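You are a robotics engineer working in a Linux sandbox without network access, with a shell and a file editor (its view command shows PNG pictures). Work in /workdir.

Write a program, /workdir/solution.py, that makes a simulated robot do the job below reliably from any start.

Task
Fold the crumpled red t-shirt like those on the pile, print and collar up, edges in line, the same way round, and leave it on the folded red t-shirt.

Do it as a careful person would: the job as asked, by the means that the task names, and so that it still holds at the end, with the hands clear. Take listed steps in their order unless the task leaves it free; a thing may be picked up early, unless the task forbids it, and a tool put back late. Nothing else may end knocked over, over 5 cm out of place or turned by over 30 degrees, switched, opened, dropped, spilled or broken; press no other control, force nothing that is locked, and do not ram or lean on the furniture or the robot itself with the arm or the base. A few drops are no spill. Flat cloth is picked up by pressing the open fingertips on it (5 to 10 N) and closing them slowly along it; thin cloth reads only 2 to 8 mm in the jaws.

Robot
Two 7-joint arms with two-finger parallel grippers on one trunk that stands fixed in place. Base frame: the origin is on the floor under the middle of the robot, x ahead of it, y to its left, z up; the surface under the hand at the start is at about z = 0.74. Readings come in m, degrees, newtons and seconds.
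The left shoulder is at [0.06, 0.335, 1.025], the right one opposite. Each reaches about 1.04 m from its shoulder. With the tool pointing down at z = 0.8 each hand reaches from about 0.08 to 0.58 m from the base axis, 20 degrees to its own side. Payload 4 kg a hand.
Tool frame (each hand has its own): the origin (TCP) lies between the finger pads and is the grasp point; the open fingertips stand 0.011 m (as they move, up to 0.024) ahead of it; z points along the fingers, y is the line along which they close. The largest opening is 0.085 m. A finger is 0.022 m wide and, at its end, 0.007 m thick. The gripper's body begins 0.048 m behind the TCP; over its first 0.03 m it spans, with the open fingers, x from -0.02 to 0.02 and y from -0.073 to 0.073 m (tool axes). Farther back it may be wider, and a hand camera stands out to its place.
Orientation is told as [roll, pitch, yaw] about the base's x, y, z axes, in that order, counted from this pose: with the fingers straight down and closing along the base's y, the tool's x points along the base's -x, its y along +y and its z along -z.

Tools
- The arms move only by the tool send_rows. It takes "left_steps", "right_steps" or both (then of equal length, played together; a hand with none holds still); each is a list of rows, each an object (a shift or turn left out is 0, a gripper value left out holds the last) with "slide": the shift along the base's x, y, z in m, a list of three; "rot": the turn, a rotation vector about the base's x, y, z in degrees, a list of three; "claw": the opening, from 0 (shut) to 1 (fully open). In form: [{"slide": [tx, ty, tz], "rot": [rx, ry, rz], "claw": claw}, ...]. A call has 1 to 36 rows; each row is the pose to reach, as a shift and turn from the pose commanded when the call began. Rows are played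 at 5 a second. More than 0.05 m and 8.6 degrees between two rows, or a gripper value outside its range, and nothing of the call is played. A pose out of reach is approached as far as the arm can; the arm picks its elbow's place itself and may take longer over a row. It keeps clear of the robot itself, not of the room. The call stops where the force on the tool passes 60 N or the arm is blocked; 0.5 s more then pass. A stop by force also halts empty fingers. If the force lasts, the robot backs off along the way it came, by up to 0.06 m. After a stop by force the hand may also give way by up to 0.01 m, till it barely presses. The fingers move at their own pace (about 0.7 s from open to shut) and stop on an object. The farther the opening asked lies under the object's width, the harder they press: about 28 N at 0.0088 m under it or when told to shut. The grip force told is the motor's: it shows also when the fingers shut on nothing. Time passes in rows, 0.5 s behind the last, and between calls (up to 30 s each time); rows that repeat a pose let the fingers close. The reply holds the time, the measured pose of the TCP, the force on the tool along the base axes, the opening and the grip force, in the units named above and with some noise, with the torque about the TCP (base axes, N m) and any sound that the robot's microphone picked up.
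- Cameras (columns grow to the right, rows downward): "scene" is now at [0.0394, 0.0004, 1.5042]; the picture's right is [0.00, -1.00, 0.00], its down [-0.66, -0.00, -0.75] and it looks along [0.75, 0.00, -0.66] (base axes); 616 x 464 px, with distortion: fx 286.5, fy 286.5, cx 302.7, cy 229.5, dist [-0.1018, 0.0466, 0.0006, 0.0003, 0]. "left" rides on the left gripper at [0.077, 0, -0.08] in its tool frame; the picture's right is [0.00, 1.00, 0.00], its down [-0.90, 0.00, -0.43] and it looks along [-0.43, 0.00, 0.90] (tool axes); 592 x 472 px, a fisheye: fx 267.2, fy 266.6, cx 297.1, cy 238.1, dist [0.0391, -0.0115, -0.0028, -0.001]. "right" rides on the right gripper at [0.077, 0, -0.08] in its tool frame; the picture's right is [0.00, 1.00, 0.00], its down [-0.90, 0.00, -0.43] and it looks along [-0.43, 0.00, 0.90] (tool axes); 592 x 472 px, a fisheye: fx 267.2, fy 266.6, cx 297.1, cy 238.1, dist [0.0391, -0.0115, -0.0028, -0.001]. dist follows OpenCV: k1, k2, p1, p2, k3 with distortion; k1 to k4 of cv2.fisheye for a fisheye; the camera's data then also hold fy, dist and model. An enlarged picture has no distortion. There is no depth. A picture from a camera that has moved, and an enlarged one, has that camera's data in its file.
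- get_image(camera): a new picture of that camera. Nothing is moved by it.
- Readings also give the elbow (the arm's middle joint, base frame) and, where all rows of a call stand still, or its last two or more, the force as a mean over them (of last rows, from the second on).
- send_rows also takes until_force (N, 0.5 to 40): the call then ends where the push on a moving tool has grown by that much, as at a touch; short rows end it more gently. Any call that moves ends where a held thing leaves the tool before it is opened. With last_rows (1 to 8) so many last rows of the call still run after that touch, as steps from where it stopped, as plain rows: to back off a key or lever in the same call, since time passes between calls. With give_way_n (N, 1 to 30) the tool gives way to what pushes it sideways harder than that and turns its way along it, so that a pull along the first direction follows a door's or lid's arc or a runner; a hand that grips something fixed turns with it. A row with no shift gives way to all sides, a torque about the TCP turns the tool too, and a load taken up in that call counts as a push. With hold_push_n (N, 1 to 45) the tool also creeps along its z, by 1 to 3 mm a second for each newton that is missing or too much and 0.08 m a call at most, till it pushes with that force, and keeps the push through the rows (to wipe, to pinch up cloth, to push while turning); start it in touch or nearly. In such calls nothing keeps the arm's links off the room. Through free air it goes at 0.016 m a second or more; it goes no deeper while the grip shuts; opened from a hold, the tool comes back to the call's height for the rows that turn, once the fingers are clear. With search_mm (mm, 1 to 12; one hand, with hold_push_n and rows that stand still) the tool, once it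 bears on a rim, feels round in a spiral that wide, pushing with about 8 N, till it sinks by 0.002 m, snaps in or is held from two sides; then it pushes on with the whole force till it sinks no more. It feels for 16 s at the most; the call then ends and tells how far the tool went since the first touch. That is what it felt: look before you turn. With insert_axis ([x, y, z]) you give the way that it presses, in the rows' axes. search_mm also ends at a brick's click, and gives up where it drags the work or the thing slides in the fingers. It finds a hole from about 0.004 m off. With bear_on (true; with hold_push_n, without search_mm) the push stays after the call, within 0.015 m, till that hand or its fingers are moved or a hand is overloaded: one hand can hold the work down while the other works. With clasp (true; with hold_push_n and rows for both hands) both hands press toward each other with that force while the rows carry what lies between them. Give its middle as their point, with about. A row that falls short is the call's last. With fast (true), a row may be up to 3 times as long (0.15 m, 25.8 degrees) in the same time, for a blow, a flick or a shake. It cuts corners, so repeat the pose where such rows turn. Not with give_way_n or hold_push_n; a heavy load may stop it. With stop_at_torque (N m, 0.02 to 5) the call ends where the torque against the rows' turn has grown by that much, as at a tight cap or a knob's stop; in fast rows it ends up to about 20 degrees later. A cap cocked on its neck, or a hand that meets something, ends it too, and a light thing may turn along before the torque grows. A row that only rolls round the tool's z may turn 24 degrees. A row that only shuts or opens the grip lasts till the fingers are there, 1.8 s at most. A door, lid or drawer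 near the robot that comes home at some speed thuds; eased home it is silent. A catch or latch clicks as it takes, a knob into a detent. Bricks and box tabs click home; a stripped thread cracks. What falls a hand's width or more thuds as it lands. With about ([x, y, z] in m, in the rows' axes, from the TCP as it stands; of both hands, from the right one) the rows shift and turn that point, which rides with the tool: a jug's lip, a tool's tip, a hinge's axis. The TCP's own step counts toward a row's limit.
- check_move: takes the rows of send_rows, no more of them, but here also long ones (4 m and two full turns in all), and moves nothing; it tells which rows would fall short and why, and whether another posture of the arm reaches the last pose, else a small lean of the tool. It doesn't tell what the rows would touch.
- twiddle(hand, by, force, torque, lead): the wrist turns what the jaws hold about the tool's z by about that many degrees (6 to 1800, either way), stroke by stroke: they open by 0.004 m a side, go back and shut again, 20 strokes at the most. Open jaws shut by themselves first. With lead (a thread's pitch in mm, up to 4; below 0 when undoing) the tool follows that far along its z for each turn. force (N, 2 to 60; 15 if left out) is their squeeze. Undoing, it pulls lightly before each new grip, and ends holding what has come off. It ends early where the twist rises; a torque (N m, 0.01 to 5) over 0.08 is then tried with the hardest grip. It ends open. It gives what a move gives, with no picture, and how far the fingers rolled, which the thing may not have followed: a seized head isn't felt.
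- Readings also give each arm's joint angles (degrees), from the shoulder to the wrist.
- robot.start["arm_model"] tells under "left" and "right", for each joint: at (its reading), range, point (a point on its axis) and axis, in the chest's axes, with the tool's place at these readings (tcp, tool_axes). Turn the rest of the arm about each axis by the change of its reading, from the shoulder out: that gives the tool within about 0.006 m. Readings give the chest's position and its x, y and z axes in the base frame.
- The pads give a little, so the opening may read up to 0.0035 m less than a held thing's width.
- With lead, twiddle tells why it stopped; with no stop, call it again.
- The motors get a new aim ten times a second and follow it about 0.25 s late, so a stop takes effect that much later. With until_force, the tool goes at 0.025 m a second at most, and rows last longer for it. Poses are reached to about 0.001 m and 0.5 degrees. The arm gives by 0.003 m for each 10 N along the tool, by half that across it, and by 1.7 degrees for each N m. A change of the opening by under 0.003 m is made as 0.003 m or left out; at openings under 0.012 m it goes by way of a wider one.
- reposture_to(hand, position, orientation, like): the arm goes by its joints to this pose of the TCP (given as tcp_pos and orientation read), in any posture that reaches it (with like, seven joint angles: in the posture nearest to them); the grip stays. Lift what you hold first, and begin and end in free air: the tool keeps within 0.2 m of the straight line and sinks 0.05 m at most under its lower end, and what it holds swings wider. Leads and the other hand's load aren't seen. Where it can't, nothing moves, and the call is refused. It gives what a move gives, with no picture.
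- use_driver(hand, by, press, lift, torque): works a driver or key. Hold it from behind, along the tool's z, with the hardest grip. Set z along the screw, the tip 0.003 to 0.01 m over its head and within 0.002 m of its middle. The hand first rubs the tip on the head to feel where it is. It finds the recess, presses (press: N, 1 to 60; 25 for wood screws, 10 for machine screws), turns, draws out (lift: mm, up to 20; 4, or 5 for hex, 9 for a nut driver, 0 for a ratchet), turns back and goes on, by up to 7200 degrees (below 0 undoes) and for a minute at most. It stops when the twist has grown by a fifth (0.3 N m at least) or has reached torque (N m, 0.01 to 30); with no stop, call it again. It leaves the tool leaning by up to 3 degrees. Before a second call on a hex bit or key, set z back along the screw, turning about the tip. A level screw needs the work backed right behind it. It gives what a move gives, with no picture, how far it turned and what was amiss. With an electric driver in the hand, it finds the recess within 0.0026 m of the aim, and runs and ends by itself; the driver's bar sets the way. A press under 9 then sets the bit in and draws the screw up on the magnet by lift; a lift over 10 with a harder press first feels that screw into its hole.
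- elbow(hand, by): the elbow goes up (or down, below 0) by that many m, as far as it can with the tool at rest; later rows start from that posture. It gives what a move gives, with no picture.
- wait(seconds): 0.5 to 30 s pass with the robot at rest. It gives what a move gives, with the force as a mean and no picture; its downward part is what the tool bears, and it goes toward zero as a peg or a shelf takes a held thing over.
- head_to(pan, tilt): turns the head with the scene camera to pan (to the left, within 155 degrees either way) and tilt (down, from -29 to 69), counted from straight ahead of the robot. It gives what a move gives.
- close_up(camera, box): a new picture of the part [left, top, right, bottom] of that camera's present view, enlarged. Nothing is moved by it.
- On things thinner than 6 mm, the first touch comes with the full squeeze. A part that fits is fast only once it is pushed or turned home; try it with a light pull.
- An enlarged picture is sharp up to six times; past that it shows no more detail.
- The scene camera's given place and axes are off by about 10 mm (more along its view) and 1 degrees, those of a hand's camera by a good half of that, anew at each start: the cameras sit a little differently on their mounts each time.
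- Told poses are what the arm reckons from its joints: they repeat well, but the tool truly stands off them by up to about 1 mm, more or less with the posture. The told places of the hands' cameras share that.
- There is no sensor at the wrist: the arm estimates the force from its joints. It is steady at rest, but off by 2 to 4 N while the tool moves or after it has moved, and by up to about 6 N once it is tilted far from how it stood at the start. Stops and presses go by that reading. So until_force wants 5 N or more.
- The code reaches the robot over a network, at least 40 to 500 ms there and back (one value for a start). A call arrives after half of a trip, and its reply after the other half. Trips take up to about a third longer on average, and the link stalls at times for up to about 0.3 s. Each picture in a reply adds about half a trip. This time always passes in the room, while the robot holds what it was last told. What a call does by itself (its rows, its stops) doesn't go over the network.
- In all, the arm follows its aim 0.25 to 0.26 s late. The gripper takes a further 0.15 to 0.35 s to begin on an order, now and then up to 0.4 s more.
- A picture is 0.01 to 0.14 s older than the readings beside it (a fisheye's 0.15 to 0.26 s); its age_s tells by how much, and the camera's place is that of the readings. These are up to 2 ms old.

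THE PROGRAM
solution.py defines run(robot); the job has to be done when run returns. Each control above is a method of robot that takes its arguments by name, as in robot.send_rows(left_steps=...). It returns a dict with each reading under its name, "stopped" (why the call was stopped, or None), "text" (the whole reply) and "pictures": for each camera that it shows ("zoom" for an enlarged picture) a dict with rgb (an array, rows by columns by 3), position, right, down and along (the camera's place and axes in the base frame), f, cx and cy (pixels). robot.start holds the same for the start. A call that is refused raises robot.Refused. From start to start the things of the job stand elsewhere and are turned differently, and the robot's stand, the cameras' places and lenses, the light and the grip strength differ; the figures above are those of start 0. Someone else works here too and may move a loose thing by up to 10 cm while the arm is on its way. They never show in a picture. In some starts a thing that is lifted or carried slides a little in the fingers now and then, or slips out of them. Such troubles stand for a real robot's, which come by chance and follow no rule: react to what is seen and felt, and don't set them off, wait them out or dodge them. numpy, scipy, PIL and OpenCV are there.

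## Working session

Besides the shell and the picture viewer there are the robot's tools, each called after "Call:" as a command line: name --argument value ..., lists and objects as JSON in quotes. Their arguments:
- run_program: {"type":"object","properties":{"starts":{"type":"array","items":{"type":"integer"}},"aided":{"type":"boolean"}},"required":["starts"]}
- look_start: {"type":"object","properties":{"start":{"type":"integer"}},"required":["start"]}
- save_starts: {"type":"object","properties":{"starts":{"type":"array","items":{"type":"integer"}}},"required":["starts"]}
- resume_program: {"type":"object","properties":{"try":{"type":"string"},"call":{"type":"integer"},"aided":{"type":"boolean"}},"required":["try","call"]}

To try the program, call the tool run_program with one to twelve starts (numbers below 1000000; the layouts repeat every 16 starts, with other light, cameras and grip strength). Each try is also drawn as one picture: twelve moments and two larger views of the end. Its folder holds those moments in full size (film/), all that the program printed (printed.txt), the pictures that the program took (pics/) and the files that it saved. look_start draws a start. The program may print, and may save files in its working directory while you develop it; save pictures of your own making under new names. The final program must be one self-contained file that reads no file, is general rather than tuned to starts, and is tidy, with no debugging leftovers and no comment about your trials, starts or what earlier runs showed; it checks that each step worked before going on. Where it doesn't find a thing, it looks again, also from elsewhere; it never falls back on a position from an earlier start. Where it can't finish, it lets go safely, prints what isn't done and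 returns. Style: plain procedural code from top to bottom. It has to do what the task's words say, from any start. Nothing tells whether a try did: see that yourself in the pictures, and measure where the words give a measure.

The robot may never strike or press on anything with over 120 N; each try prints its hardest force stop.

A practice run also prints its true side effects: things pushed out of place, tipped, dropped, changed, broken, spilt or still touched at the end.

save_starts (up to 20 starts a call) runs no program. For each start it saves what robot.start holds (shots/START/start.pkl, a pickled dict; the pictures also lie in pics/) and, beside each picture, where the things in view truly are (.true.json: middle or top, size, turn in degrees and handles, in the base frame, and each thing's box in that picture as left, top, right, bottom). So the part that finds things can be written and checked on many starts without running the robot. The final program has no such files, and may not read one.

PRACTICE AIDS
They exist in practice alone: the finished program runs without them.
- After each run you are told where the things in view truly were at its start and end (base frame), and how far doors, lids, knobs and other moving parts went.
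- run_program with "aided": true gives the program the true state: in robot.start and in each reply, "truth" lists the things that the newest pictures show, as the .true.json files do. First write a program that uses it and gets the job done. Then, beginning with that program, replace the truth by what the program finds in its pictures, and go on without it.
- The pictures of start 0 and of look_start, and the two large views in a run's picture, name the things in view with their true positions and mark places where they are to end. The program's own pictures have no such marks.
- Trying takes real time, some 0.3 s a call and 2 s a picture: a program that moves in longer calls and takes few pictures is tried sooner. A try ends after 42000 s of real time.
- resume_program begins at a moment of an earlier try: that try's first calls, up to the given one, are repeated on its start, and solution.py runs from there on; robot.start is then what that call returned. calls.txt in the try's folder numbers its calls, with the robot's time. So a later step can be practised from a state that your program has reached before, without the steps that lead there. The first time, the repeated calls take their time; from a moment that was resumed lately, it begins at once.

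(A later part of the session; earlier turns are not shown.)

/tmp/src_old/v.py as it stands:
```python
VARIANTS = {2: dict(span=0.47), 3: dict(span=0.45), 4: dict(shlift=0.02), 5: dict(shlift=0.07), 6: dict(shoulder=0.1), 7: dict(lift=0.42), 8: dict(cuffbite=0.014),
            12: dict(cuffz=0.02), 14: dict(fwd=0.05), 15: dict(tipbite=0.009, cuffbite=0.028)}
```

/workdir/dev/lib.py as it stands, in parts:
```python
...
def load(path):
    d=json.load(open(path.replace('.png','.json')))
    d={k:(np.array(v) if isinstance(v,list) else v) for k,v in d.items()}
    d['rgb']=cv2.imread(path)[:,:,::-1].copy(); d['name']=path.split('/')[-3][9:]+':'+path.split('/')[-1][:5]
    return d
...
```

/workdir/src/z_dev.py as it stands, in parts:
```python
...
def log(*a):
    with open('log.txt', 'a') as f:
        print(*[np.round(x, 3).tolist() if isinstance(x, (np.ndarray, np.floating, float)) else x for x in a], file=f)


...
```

```bash
cd /workdir/src && cat e_job.py v.py z_dev.py
```

```text
# ---------------------------------------------------------------- finding things

V = dict(lift=0.46, span=0.45, tipbite=0.016, hemhalf=0.078, hemlong=0.003, slhalf=0.087, slat=0.15, arc=0.3, cornerbite=0.027,
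         cuffbite=0.02, cuffz=0.012, cuffz2=0.018, cuffcomb=0.03, front=0.21, hemz=0.026, hembite=0.026, peel=0)


def note(*a):
    pass


def find_shirts():
    """Rough places of the pile and of the loose shirt, from the head's camera."""
    make_room([])
    for pan, tilt in ((0, 48), (30, 48), (-30, 48), (0, 32), (0, 62)):
        STATE['robot'].head_to(pan=pan, tilt=tilt)
        found = shirts_in(picture('scene'))
        if len(found) > 1 and 'pile' in STATE:
            found.sort(key=lambda f: np.linalg.norm(f[1] - STATE['pile']))
        if len(found) > 1 and found[0][0] > 0.95:
            STATE['pile'], STATE['shirt'] = found[0][1], found[1][1]
            return
    raise Trouble('the pile and the loose shirt are not both to be seen')


def look(z=0.005):
    """The loose shirt's outline and the share of print within it, seen from over its middle."""
    for _ in range(4):
        aim = STATE['shirt']
        pic = view('right', aim + (0.02, 0))
        try:
            contour = contour_near(pic, aim, z)
        except Trouble:
            find_shirts()
            continue
        shape = evenly(on_plane(pic, contour, z))
        STATE['shirt'] = (shape.min(0) + shape.max(0)) / 2
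        if np.all(np.abs(STATE['shirt'] - aim) < 0.27 - np.minimum(np.ptp(shape, axis=0) / 2, 0.235)):
            return shape, print_in(pic, contour)[1]
    raise Trouble('the shirt is not to be seen whole')


def calibrate(hand):
    """Find how a hand's camera sits on its mount, from three views of the shirt."""
    STATE['fix'].pop(hand, None)
    views = (((0, 0), -80 * SIDE[hand]), ((0.02, -0.08 * SIDE[hand]), 0), ((0.02, 0.08 * SIDE[hand]), 0))
    STATE['fix'][hand] = mount_error([view(hand, STATE['shirt'] + d, yaw) for d, yaw in views], STATE['shirt'])
    note('fix', hand, STATE['fix'][hand] * 1000)


def choose_place():
    """Where the collar is to lie while the shirt is folded: on the table, in reach, and clear of the pile."""
    for aside in (0.0, 0.1, 0.2):
        xy = STATE['shirt'] + (-0.03, aside)
        edge = table_edge(view('right', xy), xy + (0.06, 0.15))
        if edge is not None:
            STATE['place'] = np.array([max(edge + 0.015, 0.35), min(STATE['pile'][1] - 0.425, max(0, STATE['shirt'][1] + 0.2))])
            note('edge', edge, 'place', STATE['place'])
            return
    raise Trouble("the table's edge is not to be seen")


def pile_outline(z):
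    """A picture of the pile from above and its pixel outline."""
    for _ in range(3):
        pic = view('left', STATE['pile'] - (0.04, 0))
        hull = hull_of(contour_near(pic, STATE['pile'], z))
        aim, STATE['pile'] = STATE['pile'], box_around(on_plane(pic, hull, z))[0]
        if np.linalg.norm(STATE['pile'] - aim) < 0.03:
            break
    return pic, hull


def measure_pile():
    """Middle, way to the collar, length, width and height of the pile."""
    pic, hull = pile_outline(0.05)
    height = height_of([pic, view('left', STATE['pile'] - (0.03, 0.15))], STATE['pile'])
    middle, way, length, width = box_around(on_plane(pic, hull, height - 0.006))
    if length < width:
        way, length, width = left_of(way), width, length
    print_at = on_plane(pic, print_in(pic, hull)[0], height).mean(0)
    note('pile', middle, heading(way), length, width, height, (middle - print_at) @ way)
    return middle, way * np.sign((middle - print_at) @ way), length, width, height


# ---------------------------------------------------------------- from the heap to lying flat

def tip_grip(hand, tip, out, deeper):
    return grip(hand, tip - out * (V['tipbite'] + deeper), heading(out) + 90, slack=20)


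def trail(hand, side, yaw):
    """Let the shirt hang from one hand and lay it down in a line, the held end to that side."""
    way = toward(100 * side)
    end = STATE['place'] + (max(0.11, 0.45 - STATE['place'][0]), 0.21 * side - 0.02)
    STATE['shirt'] = end - way * 0.22
    p = STATE[hand]
    need(move({hand: [placed(p, p[:2], max(p[2], 0.18)), pose(end - way * 0.38, V['lift'], (p[3] + 2 * yaw) / 3)]}, hold=1), 'the shirt slipped')
    carry_out({hand: [pose(end - way * 0.38, 0.39, yaw), pose(end - way * 0.17, 0.13, yaw), pose(end, 0.008, yaw)]}, {hand: way * 0.015})


def draw_out(tip, out, deeper):
    """Lift the shirt by one tip and trail it to the left, so that the tip farthest from it comes to lie on the right."""
    hand = 'right' if tip[1] < 0.1 else 'left'
    g = tip_grip(hand, tip, out, deeper)
    pinch({hand: g}, 0.5, least=0.0016)
    trail(hand, 1, wrap(g[3] + wrap(100 - heading(out)), 20 if hand == 'right' else -20))


def ends_of(shape):
    """The tips at the left and the right end of the shirt, each with the way out of it."""
    k = (shape @ toward(-112)).argmax()
    a, b = farthest(shape, toward(100)), shape[k]
    return {'left': (a, unit(a - b)), 'right': (b, unit(unit(b - a) + way_out(shape, k)))}


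def sleeves_of(shape):
    """The tips of the sleeves after a sleeve and a corner of the hem were spread: the free one lies farthest away."""
    k = shape[:, 0].argmax()
    near_it = shape[shape[:, 0] > shape[k, 0] - 0.05]
    hand = 'right' if near_it[:, 1].mean() > shape[k, 1] else 'left'
    return dict(ends_of(shape), **{hand: (shape[k], way_out(shape, k))})


def abreast(dx, z, half, lean):
    """Poses for both hands, dx beyond the collar's place and `half` to either side of it, closing along x."""
    return {hand: pose(STATE['place'] + (dx, s * half), z, wrap(90, STATE[hand][3], 180), inward(hand, lean)) for hand, s in SIDE.items()}


def spread(tips, deeper):
    """Hang the shirt between two tips and trail it down toward the robot; between the sleeves, this lays the hem out."""
    note('tips', tips['left'][0], tips['right'][0], np.linalg.norm(tips['left'][0] - tips['right'][0]))
    need(tips['left'][0][1] - tips['right'][0][1] > 0.16, 'the tips are too near each other for two hands')
    pinch({hand: tip_grip(hand, *tips[hand], deeper) for hand in SIDE}, 0.45, least=0.0016)
    STATE['shirt'] = STATE['place'] + (0.2, 0)
    half = V['span'] / 2 - deeper
    lift = {hand: shifted(STATE[hand], dz=0.15) for hand in SIDE}
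    need(move(both(lift, abreast(0.22, 0.39, half, 15), abreast(0.39, 0.37, half, 10)), hold=2), 'the shirt slipped')
    lay = [abreast(dx, z, half, lean) for dx, z, lean in ((0.35, 0.29, 10), (0.15, 0.11, 5), (0.035, 0.008, 0))]
    carry_out(both(*lay), {hand: inward(hand, -0.025) for hand in SIDE})


def hang(corners, deeper):
    """Hang the shirt from the corners of its hem, so that all folds drop out, and trail it down away from the robot."""
    note('hem', *corners)
    across = unit(corners[0] - corners[1])
    out, bite = -left_of(across), 0.02 + deeper
    grips = {hand: grip(hand, c - s * across * 0.015 - out * bite, heading(out), slack=45, camera=90) for (hand, s), c in zip(SIDE.items(), corners)}
    pinch(grips, (bite + 0.011) / 0.085, dict.fromkeys(SIDE, out), 0.0016)
    STATE['shirt'] = STATE['place'] + (LENGTH / 2, 0)
    lift = {hand: shifted(g, (-0.04, 0), 0.12) for hand, g in grips.items()}
    over = abreast(0.0, 0.3, 0.141, 20) if V['peel'] else abreast(0.15, 0.44, 0.141, 20)
    need(move(both(lift, over, abreast(-0.05, 0.47, 0.141, 20)), hold=3), 'the shirt slipped')
    lay = [abreast(dx, z, 0.141, lean) for dx, z, lean in ((-0.015, 0.43, 20), (0.1, 0.345, 20), (0.3, 0.13, 15), (0.39, 0.035, 15), (LENGTH - bite, 0.007, 15))]
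    carry_out(both(*lay), {hand: np.array([0.022, s * 0.006]) for hand, s in SIDE.items()})


def lies_flat(shape):
    """Whether the collar shows, the body has its full size and the sleeves stand out from it."""
    if collar_of(shape) is None:
        return False
    neck, up, across = frame_of(shape, None)
    lengths = [(neck - edge_from(shape, neck + across * a, -up)) @ up for a in (0.125, 0, -0.125)]
    widths = [(edge_from(shape, neck - up * d, across) - edge_from(shape, neck - up * d, -across)) @ across for d in (0.25, 0.32, 0.39)]
    sleeves = [((shape - neck) @ (s * across)).max() for s in (1, -1)]
    note('flat', neck, heading(up), np.array(lengths), np.array(widths), np.array(sleeves), 'area', area_of(shape))
    return min(lengths) > LENGTH - 0.035 and lengths[1] > LENGTH - 0.022 and min(widths) > 0.285 and min(sleeves) > 0.172


def put_down():
    """Lay down whatever the hands still hold, and let go; tells whether the shirt was left drawn out in a line."""
    high = [hand for hand in SIDE if holds(hand) and STATE[hand][2] > 0.05]
    for hand in SIDE:
        if hand not in high and STATE[hand][2] < 0.09:
            move({hand: letting_go(STATE[hand], (0, 0))})
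    try:
        if len(high) == 1:
            make_room(high)
            trail(high[0], SIDE[high[0]], STATE[high[0]][3])
        elif high:
            shift = STATE['place'] + (0.2, 0) - (STATE['left'][:2] + STATE['right'][:2]) / 2
            ways = {hand: [placed(p, p[:2] + shift + (dx, 0), z) for dx, z in ((0.1, max(p[2], 0.3)), (-0.1, 0.01))] for hand, p in ((h, STATE[h]) for h in SIDE)}
            carry_out(ways, dict.fromkeys(SIDE, (0, 0)))
    except Trouble:
        move({hand: letting_go(STATE[hand], (0, 0)) for hand in high})
        return False
    return len(high) == 1


def lay_flat():
    """Bring the shirt to lie flat and print down, with its collar toward the robot."""
    steps, misses = [], 0
    for _ in range(30):
        shape, printed = look(0.008)
        last = steps[-1] if steps else None
        wide = np.ptp(shape[:, 1]) > 0.37
        hem = hem_of(shape) if last != 'draw' else None
        print_up = last == 'hang' and printed > 0.02
        deeper = 0.005 * (misses % 3)
        note('state', steps, 'wide', wide, 'hem', hem is not None, 'collar', collar_of(shape) is not None, 'print', printed)
        try:
            if hem and last == 'hang' and not print_up and lies_flat(shape):
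                return shape
            if last == 'draw' and wide:
                spread(ends_of(shape), deeper)
                steps.append('spread')
            elif hem and not print_up and steps.count('hang') < 3:
                hang(hem, deeper)
                steps.append('hang')
            elif last == 'spread' and wide and steps.count('spread') < 3:
                spread(sleeves_of(shape), deeper)
                steps.append('spread')
            else:
                lobes = lobes_of(shape)
                way = toward(-100 if print_up else 0 if last == 'spread' else 100)
                draw_out(*(max(lobes, key=lambda lobe: lobe[0] @ way) if steps else lobes[0]), deeper)
                steps = ['draw']
            misses = 0
        except Missed:
            misses += 1
        except Trouble as trouble:
            print('trying again:', trouble)
            steps = ['draw'] if put_down() else ['drop']
    raise Trouble('the shirt would not lie flat')


# ---------------------------------------------------------------- folding

def flip(hand, edge, out, bite, to, after, z, comb):
    """Pinch an edge that points `out`, turn it over, and lay it down at `to`, pointing along `after`."""
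    g = grip(hand, edge - out * bite, heading(out), slack=20, camera=0)
    pinch({hand: g}, (bite + 0.008) / 0.085, {hand: out})
    to = to - after * bite
    way = arc(g, to, V['arc'] * np.linalg.norm(to - g[:2]) + 0.01, z, np.zeros(2), g[3] + wrap(heading(-after) - heading(out)), 6)
    carry_out({hand: way}, {hand: after * comb}, 0.3)


def fold_sleeve(hand, shape, neck, up, side, deeper):
    """Turn a sleeve over onto the back; tells whether it lay there already."""
    edge = edge_from(shape, neck - up * V['slat'], side)
    aside = (edge - neck) @ side
    note('flip sleeve', hand, aside)
    if aside > 0.112:
        flip(hand, edge, side, V['cuffbite'] + deeper, edge - side * 2 * (aside - V['slhalf']), -side, V['cuffz'] if hand == 'right' else V['cuffz2'], V['cuffcomb'])
    return aside <= 0.112


def fold_corner(hand, shape, neck, up, side, deeper):
    """Turn a corner of the hem over to the middle of the hem; tells whether it lay there already."""
    lower = (neck - shape) @ up > 0.3
    k = np.where(lower, shape @ (side - 0.3 * up), -np.inf).argmax()
    aside = ((shape[lower] - neck) @ side).max()
    note('flip corner', hand, (shape[k] - neck) @ np.c_[-up, side], wrap(heading(way_out(shape, k)) - heading(side)))
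    if aside > 0.105:
        to = edge_from(shape, neck, -up) + side * (2 * V['hemhalf'] - WIDTH / 2) - up * V['hemlong']
        flip(hand, shape[k], way_out(shape, k), V['cornerbite'] + deeper, to, unit(-side - up * 0.7), 0.008, 0.025)
    return aside <= 0.105


def fold_sides(neck):
    """Fold in one side after the other; gives the outline of the strip and the middle of its collar."""
    shape = look()[0]
    for hand in ('right', 'left'):
        neck = np.mean(collar_of(shape) or [neck], 0)
        up = unit(neck - edge_from(shape, neck + (0.36, 0), toward(90)) + (0, WIDTH / 2))
        for fold in (fold_sleeve, fold_corner):
            for attempt in range(4):
                try:
                    if fold(hand, shape, neck, up, -SIDE[hand] * left_of(up), 0.004 * attempt):
                        break
                except Missed:
                    pass
                shape = look()[0]
                neck = np.mean(collar_of(shape) or [neck], 0)
            else:
                raise Trouble('a side of the shirt does not stay folded')
    return shape, neck


def fold_hem(shape, neck):
    """Lay the hem over to the collar; gives the outline of the packet."""
    neck, up, across = frame_of(shape, neck)
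    note('strip', neck, heading(up), np.array([[(edge_from(shape, neck - up * a, s * across) - neck) @ across for s in (1, -1)] for a in (0.04, 0.1, 0.2, 0.3, 0.39)]))
    for attempt in range(3):
        bite = V['hembite'] + 0.005 * attempt
        grips, ways = {}, {}
        for hand, s in SIDE.items():
            side = edge_from(shape, edge_from(shape, neck + s * across * 0.04, -up) + up * 0.025, s * across)
            aside = max((side - neck) @ (s * across) - 0.02, 0.056)
            held = edge_from(shape, neck + s * across * aside, -up) + up * bite
            g = grips[hand] = grip(hand, held, heading(up), lean=22, slack=60, camera=90)
            to = held + up * (2 * ((neck - held) @ up - V['front']) - 0.015)
            ways[hand] = arc(g, to, 0.11, V['hemz'], inward(hand, 28), wrap(heading(across), g[3], 180), 10)
        try:
            pinch(grips, (bite + 0.011) / 0.085, dict.fromkeys(SIDE, -up))
            carry_out(ways, dict.fromkeys(SIDE, up * 0.02))
            STATE['shirt'] = neck - up * 0.11
        except Missed:
            pass
        shape = look(0.012)[0]
        if np.ptp(shape @ up) < 0.26:
            return shape
        neck, up, across = frame_of(shape, neck)
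    raise Trouble('the hem does not stay folded')


def deliver(pile, way, height):
    """Lift the packet by its fold and trail it onto the pile, which turns it print up."""
    leans = {'left': 12, 'right': 28}
    for attempt in range(3):
        middle, up, length, width = box_around(look(0.012)[0], 180)
        note('packet', middle, heading(up), length, width)
        fold = middle - up * (length / 2 - 0.012 - 0.004 * attempt)
        grips = {hand: grip(hand, fold - s * left_of(up) * 0.062, heading(up), leans[hand], 30, 90) for hand, s in SIDE.items()}
        try:
            pinch(grips, 0.55, least=0.003)
            break
        except Missed:
            need(attempt < 2, 'the fingers get no hold on the folded shirt')

    def over(ahead, z):
        return {hand: placed(g, pile + way * (ahead + 0.029 - length / 2) + SIDE[hand] * left_of(way) * 0.062, height + z,
                             yaw=g[3] + wrap(heading(way) - heading(-up))) for hand, g in grips.items()}
    lift = [{hand: shifted(g, up * a, z) for hand, g in grips.items()} for a, z in ((0.01, 0.04), (0.07, 0.14), (0.16, 0.22), (0.17, height + 0.25))]
    need(move(both(*lift, over(0.21, 0.25)), hold=2), 'the shirt slipped')
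    carry_out(both(over(0.21, 0.195), over(0.1, 0.11), over(0.02, 0.035), over(0, 0.014)), dict.fromkeys(SIDE, -way * 0.03), 0.4, 0.03)


def faults_on_pile(pile, way, length, width, height):
    """What is amiss with the shirt as it lies on the pile."""
    pic, hull = pile_outline(height + 0.01)
    shape = on_plane(pic, hull, height + 0.01) - pile
    beyond = [(shape @ w).max() - size / 2 for w, size in ((way, length), (-way, length), (left_of(way), width), (-left_of(way), width))]
    note('final', np.array(beyond), 'print', print_in(pic, hull)[1])
    return ['its edges are not in line with the pile'] * bool(max(beyond) > 0.025) + ['its print is not up'] * bool(print_in(pic, hull)[1] < 0.08)


def run(robot):
    STATE.clear()
    STATE.update(robot=robot, reply=robot.start, fix={})
    for hand, s in SIDE.items():
        STATE[hand] = measured(hand, azimuth(hand, robot.start[hand + '_tcp_pos']) - s * robot.start[hand + '_joint angles'][6])
    faults = []
    for attempt in range(3):
        try:
            find_shirts()
            if 'place' not in STATE:
                choose_place()
            neck = np.mean(collar_of(lay_flat()), 0)
            calibrate('left')
            calibrate('right')
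            fold_hem(*fold_sides(neck))
            pile, way, length, width, height = measure_pile()
            deliver(pile, way, height)
            faults = faults_on_pile(pile, way, length, width, height)
            break
        except Trouble as trouble:
            faults = [str(trouble)]
            put_down()
    make_room([])
    print('not done: ' + '; '.join(faults) if faults else 'the shirt lies folded on the pile')


VARIANTS = [{}, dict(peel=1), dict(slat=0.13), dict(peel=1, slat=0.135)]

# ================================================================ development only
import time as _time, inspect as _inspect
_T0 = _time.time()


def log(*a):
    with open('log.txt', 'a') as f:
        print(*[np.round(x, 3).tolist() if isinstance(x, (np.ndarray, np.floating, float)) else x for x in a], file=f)


def truth(name='red t-shirt'):
    for t in STATE.get('truth') or []:
        if t['name'] == name:
            return t


def _who():
    return '<'.join(f.function for f in _inspect.stack(0)[2:7] if f.function not in ('move', '_run_code', '<module>', '<listcomp>', 'run'))[:40]


_play, _picture, _need = play, picture, need


def play(paths, **o):
    if STATE['reply']['t'] > V.get('cap', 330) or _time.time() - _T0 > 3600:
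        raise RuntimeError('time cap')
    ok = _play(paths, **o)
    r = STATE['reply']
    s = '[%s] t=%.1f real=%.0f %s' % (_who(), r['t'], _time.time() - _T0, (r.get('stopped') or '')[:90])
    for h in paths:
        m = measured(h, STATE[h][3])
        s += ' | %s %s Fz=%s w=%.4f' % (h[0], ' '.join(['%.3f' % v for v in m[:3]] + ['%.0f' % v for v in m[3:6]]), r[h + '_ft_force'][2], r[h + '_gripper_width']) + ' q=' + ','.join('%.0f' % v for v in r[h + '_joint angles'])
    for line in r['text'].split('\n'):
        if line and not line.startswith(('t:', 'left_', 'right_', 'chest', 'head pan', 'right joints allow', 'left joints allow', 'stopped in')):
            s += '\n     ! ' + line[:300]
    log(s)
    return ok


def picture(camera):
    p = _picture(camera)
    t = truth()
    log('   pic', _who(), camera, 't=%.1f' % STATE['reply']['t'], *(['own', t.get('own_corners'), 'neck', t.get('neck'), 'open', t.get('lies_open'), 'top', t.get('top_z')] if t else []))
    return p


def need(condition, complaint):
    if not condition:
        log('TROUBLE', _who(), complaint)
    _need(condition, complaint)


_pinch = pinch


def pinch(*a, **k):
    try:
        _pinch(*a, **k)
    except Missed:
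        log('TROUBLE missed', _who())
        raise


class _Spy:
    def __init__(self, robot):
        self._r = robot

    def __getattr__(self, name):
        f = getattr(self._r, name)
        if name == 'reposture_to':
            def h(**k):
                try:
                    r = f(**k)
                except Exception as e:
                    log('REPOSTURE refused', str(e)[:200])
                    raise
                log('REPOSTURE', k['hand'], 't=%.1f' % r['t'], np.round(STATE['reply'][k['hand'] + '_joint angles']), np.round(r[k['hand'] + '_joint angles']), r.get('stopped'))
                return r
            return h
        if name not in ('get_image', 'close_up'):
            return f

        def g(**k):
            r = f(**k)
            STATE['truth'] = r.get('truth')
            return r
        return g


_run = run


def run(robot):
    import traceback
    try:
        _run(_Spy(robot))
    except Exception as e:
        log(traceback.format_exc())
        print('CRASH', repr(e)[:100])


def note(*a):
    log('NOTE', *a)


_run2 = run


def run(robot):
    if 'VARIANTS' in globals():
        k = int(round(sum(robot.start['left_joint angles']) * 10)) % len(VARIANTS)
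        V.update(VARIANTS[k])
        log('NOTE variant', VARIANTS[k])
    _run2(robot)
```

```bash
cd /workdir/dev && cat seq.py vw.py rep.sh; ls ../runs | tail -14; python3 seq.py 029 0.6 330 6 96,97,98,99,100,101,102,104,105,106,107,110 -3 2>&1 | tail -3
```

```text
"""seq.py RUN size W cols starts idxs [cam]: top views round the shirt."""
exec(open('/workdir/dev/lib.py').read())
import re
run,size,W,cols=sys.argv[1],float(sys.argv[2]),int(sys.argv[3]),int(sys.argv[4]); ts=[]
cam=sys.argv[7] if len(sys.argv)>7 else 'right'
for s in sys.argv[5].split(','):
    P=pics(run,s,cam)
    own=[eval(re.search(r'own (.*) neck',l).group(1)) if ' own ' in l else None for l in open(f'/workdir/runs/{run}_start{s}/log.txt') if l.startswith('   pic') and f' {cam} t=' in l]
    for i in map(int,sys.argv[6].split(',')):
        if not -len(P)<=i<len(P): ts.append(np.zeros((W,W,3),np.uint8)); continue
        p=P[i]; z=0.065 if cam=='left' and size<0.4 else 0.005
        try:
            sh=outline(p,p['position'][:2]-[0.05,0],z,0.35); c=(sh.max(0)+sh.min(0))/2
        except Trouble: c=p['position'][:2]
        t=Top(p,c,size,W,z); cv2.putText(t.im,'%.2f,%.2f'%tuple(c),(W-85,12),0,0.42,(0,255,255),1)
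        if len(own)==len(P) and own[i]:
            for q,col in zip(own[i],((255,0,0),(255,0,0),(0,255,0),(0,255,255))): t.dot(q,col,2)
        ts.append(t)
sheet(ts,cols)
"""vw.py RUN start size W idxs: top views in a row, with the scene pictures and film frames asked for."""
exec(open('/workdir/dev/lib.py').read())
run,s,size,W=sys.argv[1],sys.argv[2],float(sys.argv[3]),int(sys.argv[4]); ts=[]
for a in sys.argv[6:]:
    if a[0]=='s': ts.append(cv2.resize(pics(run,s,'scene')[int(a[1:])]['rgb'][:,76:540,::-1],(W,W)))
    elif a[0]=='f':
        im=cv2.imread(sorted(glob.glob(f'/workdir/runs/{run}_start{s}/film/*'))[int(a[1:])]); h,w=im.shape[:2]
        ts.append(cv2.resize(im[:,(w-h)//2:(w+h)//2],(W,W)))
    else:
        p=pics(run,s,'left' if a[0]=='l' else 'right')[int(a.lstrip('l'))]; z=0.065 if a[0]=='l' else 0.005
        sh=outline(p,p['position'][:2]-[0.05,0],z,0.35); ts.append(Top(p,(sh.max(0)+sh.min(0))/2,0.34 if a[0]=='l' else size,W,z))
sheet(ts,int(sys.argv[5]))
#!/bin/bash
for d in $(ls -d /workdir/runs/$1_* | sort -t t -k3 -n); do echo "== ${d##*start}"; grep -E "NOTE (${2:-variant|flat|strip|packet|final})|TROUBLE|Error|refused|stopped|  ! " $d/log.txt | sed -e 's/NOTE //' | cut -c1-190 | awk '!seen[$0]++' | head -${3:-14}; grep "NOTE state" $d/log.txt | tail -1 | cut -c6-100; done
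027_start82
028_start82
029_start100
029_start101
029_start103
029_start104
029_start105
029_start108
029_start110
029_start111
029_start96
029_start97
029_start98
029_start99
    own=[eval(re.search(r'own (.*) neck',l).group(1)) if ' own ' in l else None for l in open(f'/workdir/runs/{run}_start{s}/log.txt') if l.startswith('   pic') and f' {cam} t=' in l]
                                                                                         ~~~~^^^^^^^^^^^^^^^^^^^^^^^^^^^^^^^^^^^^^^^^^
FileNotFoundError: [Errno 2] No such file or directory: '/workdir/runs/029_start102/log.txt'
```

```bash
cd /workdir/dev && python3 seq.py 029 0.6 330 6 96,97,98,99,100,101,104,105,108,110,111 -3 2>&1 | tail -3; cp /tmp/m.png /tmp/m1.png; python3 seq.py 029 0.34 330 6 96,97,98,99,100,101,104,105,108,110,111 -1; cp /tmp/m.png /tmp/m2.png; for s in 96 97 98 99 100 101 104 105 108 110 111; do echo $s $(head -1 ../runs/029_start$s/log.txt) $(grep -E '^\[' ../runs/029_start$s/log.txt | tail -1 | cut -c1-60); done
```

```text
96 NOTE variant {} [deliver] t=181.1 real=3759 | l 0.795 0.431 0.296 90 23 -9
97 NOTE variant {'peel': 1, 'slat': 0.135} [pinch<pinch<spread<lay_flat] t=136.8 real=3610 | l 0.451 0
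98 NOTE variant {'peel': 1} [carry_out<fold_hem] t=184.5 real=3727 | l 0.386 -0.021 0.1
99 NOTE variant {} [deliver] t=197.3 real=3880 | l 0.644 0.380 0.296 90 -1 -12
100 NOTE variant {} [pinch<pinch<deliver] t=186.9 real=3641 | l 0.591 -0.009 0.
101 NOTE variant {} [deliver] t=204.6 real=3840 | l 0.645 0.582 0.293 90 9 -8 F
104 NOTE variant {} [carry_out<fold_hem] t=158.9 real=3695 | l 0.403 -0.049 0.1
105 NOTE variant {'peel': 1, 'slat': 0.135} [pinch<pinch<deliver] t=194.3 real=3887 | l 0.559 -0.065 0.
108 NOTE variant {'peel': 1, 'slat': 0.135} [pinch<pinch<deliver] t=180.6 real=3682 | l 0.584 0.036 0.0
110 NOTE variant {'peel': 1, 'slat': 0.135} [pinch<pinch<fold_hem] t=195.3 real=3657 | l 0.800 -0.080 0
111 NOTE variant {'peel': 1, 'slat': 0.135} [deliver] t=199.1 real=3887 | l 0.645 0.481 0.298 91 2 -11
```

View /tmp/m1.png

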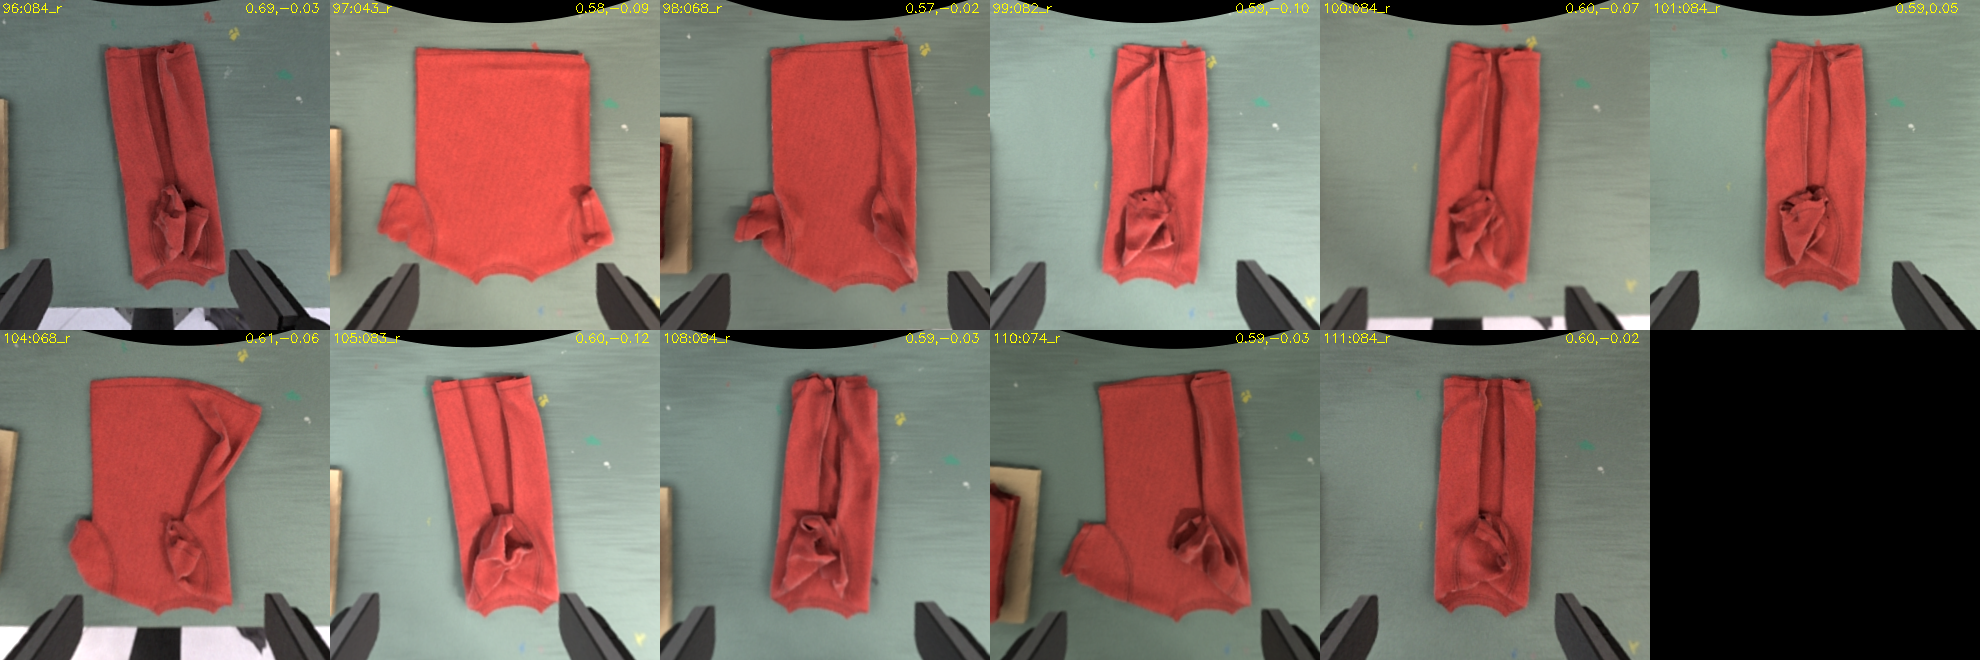

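View /tmp/m2.png

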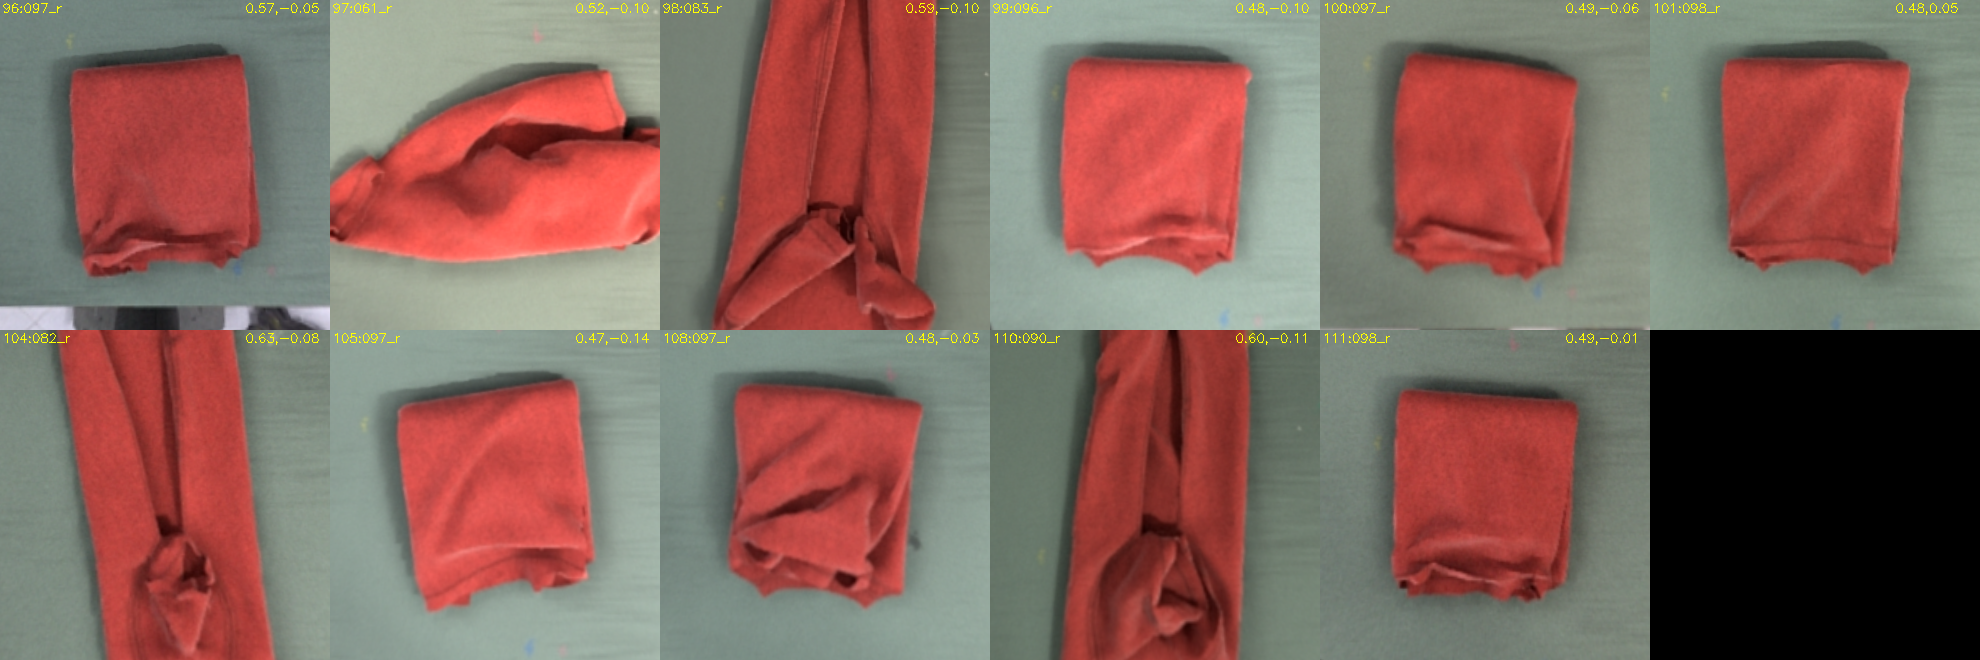

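```bash
cd /workdir/runs/029_start103 && grep -vE '^\s+pic' log.txt | cut -c1-330 | tail -32; ls pics | tail -20; tail -22 calls.txt | cut -c1-160
```

```text
NOTE state ['draw'] wide True hem False collar False print 0.0
NOTE tips [0.451, 0.173] [0.517, -0.274] 0.451
[pinch<pinch<spread<lay_flat] t=33.0 real=901  | l 0.453 0.157 0.078 -82 -0 0 Fz=-0.4 w=0.0388 q=8,34,-23,106,18,44,41 | r 0.514 -0.258 0.078 97 -0 -0 Fz=0.8 w=0.0384 q=-31,67,-84,99,68,82,32
[pinch<pinch<spread<lay_flat] t=36.8 real=1062  | l 0.453 0.157 0.003 -82 -0 -0 Fz=0.3 w=0.0046 q=11,42,-19,109,23,33,38 | r 0.515 -0.257 0.003 97 0 -0 Fz=3.4 w=0.0023 q=-30,73,-78,102,76,75,29
[spread<lay_flat] t=40.7 real=1234  | l 0.740 0.184 0.370 -90 18 -14 Fz=-2.2 w=0.0046 q=-2,43,-28,36,10,83,75 | r 0.740 -0.264 0.371 90 19 12 Fz=0.2 w=0.0023 q=-18,53,-84,37,58,93,66
[carry_out<spread<lay_flat] t=46.5 real=1432  | l 0.385 0.213 0.101 -90 0 0 Fz=-1.0 w=0.0304 q=1,23,-25,120,15,40,55 | r 0.385 -0.294 0.101 90 -0 0 Fz=-0.9 w=0.0304 q=-45,51,-85,122,57,67,21
[view<look<lay_flat] t=49.6 real=1436  | r 0.570 -0.041 0.278 0 0 0 Fz=-0.1 w=0.0851 q=13,46,-46,48,31,95,-45 | l 0.459 0.449 0.280 -0 0 -0 Fz=-1.4 w=0.0365 q=-18,15,-2,89,0,76,17
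NOTE state ['draw', 'spread'] wide True hem True collar False print 0.0
NOTE hem [0.642, 0.133] [0.656, -0.166]
[pinch<pinch<hang<lay_flat] t=53.3 real=1441  | l 0.638 0.118 0.080 93 0 0 Fz=-0.1 w=0.0312 q=46,63,65,65,-55,81,-82 | r 0.651 -0.152 0.080 93 -0 -0 Fz=0.4 w=0.0312 q=-5,65,-61,61,54,80,47
[pinch<pinch<hang<lay_flat] t=56.7 real=1564  | l 0.623 0.117 0.003 93 -0 -0 Fz=-0.3 w=0.0042 q=47,68,61,72,-59,73,-79 | r 0.636 -0.152 0.004 92 0 0 Fz=0.0 w=0.0042 q=-7,70,-58,69,58,70,42
[hang<lay_flat] t=60.9 real=1724  | l 0.300 0.101 0.470 90 -0 -20 Fz=-0.7 w=0.0042 q=124,17,129,82,-35,108,-95 | r 0.300 -0.182 0.471 90 -0 20 Fz=-1.0 w=0.0042 q=-67,30,-125,82,13,98,36
[carry_out<hang<lay_flat] t=67.9 real=1961  | l 0.795 0.108 0.099 90 10 -18 Fz=-1.1 w=0.0300 q=24,69,54,38,-69,79,-81 | r 0.795 -0.188 0.100 90 9 17 Fz=0.6 w=0.0300 q=-10,74,-68,35,51,76,69
[view<look<lay_flat] t=71.6 real=1965  | r 0.590 -0.040 0.280 0 -0 0 Fz=0.7 w=0.0851 q=31,44,8,42,-6,94,-26 | l 0.459 0.450 0.280 0 -0 0 Fz=-0.3 w=0.0361 q=-16,16,2,89,-0,76,17
NOTE state ['draw', 'spread', 'hang'] wide False hem True collar True print 0.0
NOTE flat [0.378, -0.038] 179.625 [0.404, 0.401, 0.407] [0.305, 0.31, 0.315] [0.179, 0.165] area 0.12
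NOTE hem [0.782, 0.107] [0.78, -0.197]
[pinch<pinch<hang<lay_flat] t=75.1 real=1970  | l 0.777 0.093 0.083 100 7 -21 Fz=0.2 w=0.0312 q=16,65,23,40,-43,71,-95 | r 0.776 -0.185 0.082 80 6 13 Fz=1.1 w=0.0312 q=-6,71,-52,37,38,75,60
[pinch<pinch<hang<lay_flat] t=78.2 real=2058  | l 0.761 0.092 0.007 100 3 -20 Fz=-0.1 w=0.0030 q=16,71,22,39,-43,69,-95 | r 0.760 -0.182 0.004 80 2 12 Fz=0.5 w=0.0042 q=-5,76,-49,37,38,72,60
[hang<lay_flat] t=82.8 real=2211  | l 0.300 0.101 0.469 90 0 -20 Fz=-0.7 w=0.0030 q=46,-6,17,81,-16,94,-121 | r 0.300 -0.181 0.469 90 -0 20 Fz=0.3 w=0.0042 q=-80,22,-123,82,4,96,48
[carry_out<hang<lay_flat] t=89.5 real=2405  | l 0.795 0.108 0.100 90 11 -18 Fz=-0.9 w=0.0293 q=16,64,22,38,-39,70,-88 | r 0.796 -0.188 0.099 90 9 17 Fz=-0.5 w=0.0300 q=-9,71,-56,36,39,73,72
[view<look<lay_flat] t=92.4 real=2408  | r 0.590 -0.040 0.280 0 0 -0 Fz=-0.3 w=0.0851 q=36,44,23,43,-15,95,-21 | l 0.459 0.450 0.279 0 0 0 Fz=0.1 w=0.0353 q=-28,16,-15,88,4,76,13
NOTE state ['draw', 'spread', 'hang', 'hang'] wide True hem True collar True print 0.0
NOTE flat [0.373, -0.043] -179.058 [0.417, 0.41, 0.411] [0.319, 0.317, 0.314] [0.218, 0.18] area 0.131
NOTE hem [0.786, 0.112] [0.789, -0.184]
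[pinch<pinch<hang<lay_flat] t=95.5 real=2412  | l 0.784 0.098 0.087 101 7 -22 Fz=1.1 w=0.0312 q=14,66,18,37,-40,72,-97 | r 0.786 -0.176 0.086 81 7 20 Fz=1.3 w=0.0315 q=-8,72,-50,35,29,73,66
[pinch<pinch<hang<lay_flat] t=98.2 real=2490  | l 0.766 0.096 0.006 101 4 -22 Fz=-1.1 w=0.0030 q=14,71,17,40,-40,67,-95 | r 0.769 -0.170 0.006 80 3 20 Fz=0.8 w=0.0046 q=-8,77,-48,39,29,68,66
[hang<lay_flat] t=103.0 real=2670  | l 0.300 0.101 0.470 90 0 -20 Fz=-1.0 w=0.0030 q=37,-6,10,81,-16,95,-120 | r 0.300 -0.181 0.469 90 0 20 Fz=-0.6 w=0.0046 q=-86,19,-123,82,0,96,53
[carry_out<hang<lay_flat] t=109.4 real=2898  | l 0.795 0.107 0.098 90 10 -18 Fz=-2.4 w=0.0304 q=14,64,17,38,-34,69,-89 | r 0.795 -0.188 0.099 90 9 17 Fz=-1.0 w=0.0296 q=-8,70,-51,35,34,73,73
[view<look<lay_flat] t=112.3 real=2993  | r 0.590 -0.041 0.280 -0 -0 -0 Fz=0.4 w=0.0851 q=38,45,29,43,-20,96,-19 | l 0.460 0.449 0.280 -0 -0 -0 Fz=-1.1 w=0.0365 q=-34,17,-24,88,7,76,10
TROUBLE contour_near<look<lay_flat the shirt is not where it was looked for
[make_room<find_shirts<look<lay_flat] t=115.1 real=2998  | r 0.461 -0.450 0.279 0 -0 -0 Fz=-0.2 w=0.0357 q=10,17,36,89,-10,77,27
067_scene.json
067_scene.png
069_scene.json
069_scene.png
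071_scene.json
071_scene.png
073_scene.json
073_scene.png
075_scene.json
075_scene.png
077_scene.json
077_scene.png
079_scene.json
079_scene.png
081_scene.json
081_scene.png
083_scene.json
083_scene.png
085_scene.json
085_scene.png
48 123.2 s head_to
49 123.4 s get_image
50 124.7 s head_to
51 124.9 s get_image
52 126.4 s head_to
53 126.5 s get_image
54 128.4 s head_to
55 128.5 s get_image
56 130.1 s head_to
57 130.2 s get_image
58 131.8 s head_to
59 131.9 s get_image
60 133.2 s head_to
61 133.5 s get_image
62 135.0 s head_to
63 135.1 s get_image
64 137.0 s head_to
65 137.1 s get_image
66 138.7 s head_to
67 138.8 s get_image
68 140.4 s head_to
69 140.5 s get_image
```

```bash
cd /workdir/runs/029_start103 && ls pics/*.png | tr '\n' ' '; ls film; python3 -c "
import cv2,glob,numpy as np
fs=sorted(glob.glob('pics/*_scene.png'))
ims=[cv2.imread(fs[i]) for i in (2,-1)]
fl=sorted(glob.glob('film/*'))
ims+= [cv2.resize(cv2.imread(fl[-1]),(616,464))]
cv2.imwrite('/tmp/m.png',np.hstack(ims))"
```

```text
pics/000_left.png pics/000_right.png pics/000_scene.png pics/005_scene.png pics/007_right.png pics/009_right.png pics/017_right.png pics/026_right.png pics/035_right.png pics/044_right.png pics/053_right.png pics/057_scene.png pics/059_scene.png pics/061_scene.png pics/063_scene.png pics/065_scene.png pics/067_scene.png pics/069_scene.png pics/071_scene.png pics/073_scene.png pics/075_scene.png pics/077_scene.png pics/079_scene.png pics/081_scene.png pics/083_scene.png pics/085_scene.png 00_0s.png
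01_17s.png
02_41s.png
03_61s.png
04_83s.png
05_103s.png
06_116s.png
07_122s.png
08_127s.png
09_132s.png
10_137s.png
11_141s.png
```

View /tmp/m.png

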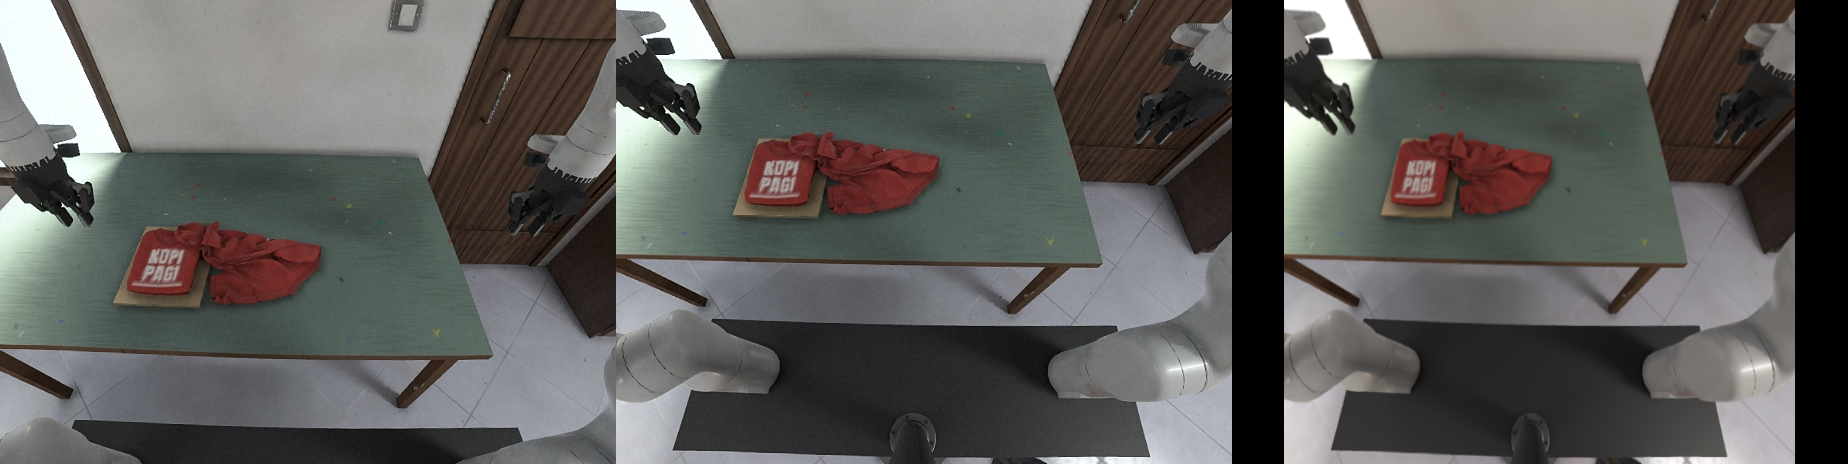

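```bash
cd /workdir && python3 - <<'E'
import json,glob,re
t=json.load(open(glob.glob('shots/0/pics/*scene.true.json')[0]))
for x in (t if isinstance(t,list) else t.get('things',t)): print(json.dumps(x)[:900])
P={}
for s in range(16):
    t=json.load(open(glob.glob(f'shots/{s}/pics/*scene.true.json')[0]))
    t=t if isinstance(t,list) else t['things']
    P[s]=t
import numpy as np
out=[]
for d in sorted(glob.glob('runs/*/log.txt')):
    s=int(re.search(r'start(\d+)',d).group(1))
    for l in open(d):
        m=re.match(r'NOTE pile (\[.*?\]) (\S+) (\S+) (\S+) (\S+)',l)
        if m:
            f=[x for x in P[s%16] if 'folded' in x['name']][0]
            c=f.get('middle') or f.get('top') or f.get('position')
            out.append((d[5:17],np.round(np.array(eval(m.group(1)))-c[:2],3).tolist(),m.group(3),m.group(4),m.group(5)))
print(len(out)); print(out[-45:])
E
```

```text
{"name": "red pile", "top": [0.666, 0.37, 0.794], "size": [0.18, 0.22], "yaw": -90.0}
{"name": "red t-shirt", "centre": [0.627, -0.26, 0.766], "corners": [[0.553, -0.192, 0.771], [0.53, -0.353, 0.747], [0.734, -0.301, 0.748], [0.67, -0.151, 0.745]], "top_z": 0.813, "own_corners": [[0.62, -0.277, 0.741], [0.679, -0.247, 0.741], [0.717, -0.228, 0.745], [0.55, -0.321, 0.741]], "lies_open": 0.24, "neck": [0.742, -0.267, 0.741], "box": [346, 246, 416, 305]}
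{"name": "folded red t-shirt", "centre": [0.661, 0.365, 0.783], "size": [0.189, 0.229, 0.021], "yaw": -89.0, "tilt": 0, "foot_top_z": [0.773, 0.794], "box": [162, 241, 226, 293]}Traceback (most recent call last):
  File "<stdin>", line 18, in <module>
TypeError: 'NoneType' object is not subscriptable
```

```bash
cd /workdir && python3 - <<'E'
import json,glob,re
import numpy as np
P={}
for s in range(32):
    t=json.load(open(glob.glob(f'shots/{s}/pics/*scene.true.json')[0]))
    t=t if isinstance(t,list) else t['things']
    P[s]=t
    if s<16:
        f=[x for x in t if 'folded' in x['name']][0]; p=[x for x in t if 'pile' in x['name']][0]; c=[x for x in t if x['name']=='red t-shirt'][0]
        print(s,p['top'],p['yaw'],f['centre'],f['size'],f['yaw'],c['centre'][:2])
out=[]
for d in sorted(glob.glob('runs/*/log.txt')):
    s=int(re.search(r'start(\d+)',d).group(1))
    for l in open(d):
        m=re.match(r'NOTE pile (\[.*?\]) (\S+) (\S+) (\S+) (\S+)',l)
        if m:
            f=[x for x in P[s%16] if 'folded' in x['name']][0]
            out.append(np.r_[np.array(eval(m.group(1)))-f['centre'][:2],float(m.group(2))-f['yaw']-90,float(m.group(3)),float(m.group(4)),float(m.group(5))])
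out=np.array(out); print(len(out)); print(out.mean(0).round(4),out.std(0).round(4),np.abs(out).max(0).round(3))
E
```

```text
0 [0.666, 0.37, 0.794] -90.0 [0.661, 0.365, 0.783] [0.189, 0.229, 0.021] -89.0 [0.627, -0.26]
1 [0.516, 0.32, 0.794] -90.0 [0.511, 0.315, 0.783] [0.189, 0.229, 0.021] -89.0 [0.579, -0.314]
2 [0.516, 0.32, 0.794] -90.0 [0.511, 0.316, 0.783] [0.189, 0.229, 0.021] -89.0 [0.544, -0.339]
3 [0.516, 0.32, 0.794] -90.0 [0.511, 0.315, 0.783] [0.189, 0.229, 0.021] -89.0 [0.516, -0.38]
4 [0.565, 0.364, 0.794] -92.0 [0.56, 0.36, 0.783] [0.189, 0.229, 0.021] -90.0 [0.601, -0.26]
5 [0.516, 0.52, 0.794] -90.0 [0.511, 0.515, 0.783] [0.189, 0.229, 0.021] -89.0 [0.533, -0.163]
6 [0.516, 0.32, 0.794] -90.0 [0.511, 0.316, 0.783] [0.189, 0.229, 0.021] -89.0 [0.56, -0.315]
7 [0.566, 0.37, 0.794] -90.0 [0.561, 0.365, 0.783] [0.189, 0.229, 0.021] -89.0 [0.526, -0.3]
8 [0.615, 0.34, 0.794] -98.0 [0.609, 0.336, 0.783] [0.189, 0.229, 0.021] -97.0 [0.588, -0.369]
9 [0.515, 0.288, 0.794] -93.0 [0.51, 0.284, 0.783] [0.189, 0.229, 0.021] -92.0 [0.527, -0.272]
10 [0.516, 0.37, 0.794] -90.0 [0.511, 0.365, 0.783] [0.189, 0.229, 0.021] -89.0 [0.534, -0.335]
11 [0.516, 0.52, 0.794] -90.0 [0.511, 0.515, 0.783] [0.189, 0.229, 0.021] -89.0 [0.573, -0.181]
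12 [0.466, 0.37, 0.794] -90.0 [0.461, 0.365, 0.783] [0.189, 0.229, 0.021] -89.0 [0.49, -0.259]
13 [0.516, 0.52, 0.794] -90.0 [0.511, 0.515, 0.783] [0.189, 0.229, 0.021] -89.0 [0.534, -0.149]
14 [0.516, 0.292, 0.794] -95.0 [0.51, 0.288, 0.783] [0.189, 0.229, 0.021] -94.0 [0.548, -0.3]
15 [0.516, 0.42, 0.794] -90.0 [0.511, 0.416, 0.783] [0.189, 0.229, 0.021] -89.0 [0.502, -0.209]
24
[-0.      0.0016  0.4783  0.2213  0.1816  0.047 ] [1.3000e-03 2.6000e-03 1.3494e+00 1.5000e-03 1.0000e-03 2.0000e-03] [3.000e-03 1.200e-02 5.382e+00 2.260e-01 1.830e-01 5.400e-02]
```

```bash
cd /workdir/runs/028_start82 && ls . film; python3 -c "
import cv2
im=cv2.imread('film.png'); print(im.shape)"; cd /workdir/dev && python3 vw.py 028 82 0.6 500 3 -3 -1 l-1
```

```text
.:
calls.txt
film
film.png
log.txt
pics
printed.txt
solution.py

film:
00_101s.png
01_106s.png
02_114s.png
03_129s.png
04_139s.png
05_147s.png
06_156s.png
07_166s.png
08_175s.png
09_196s.png
10_207s.png
11_213s.png
(1000, 1280, 3)
```

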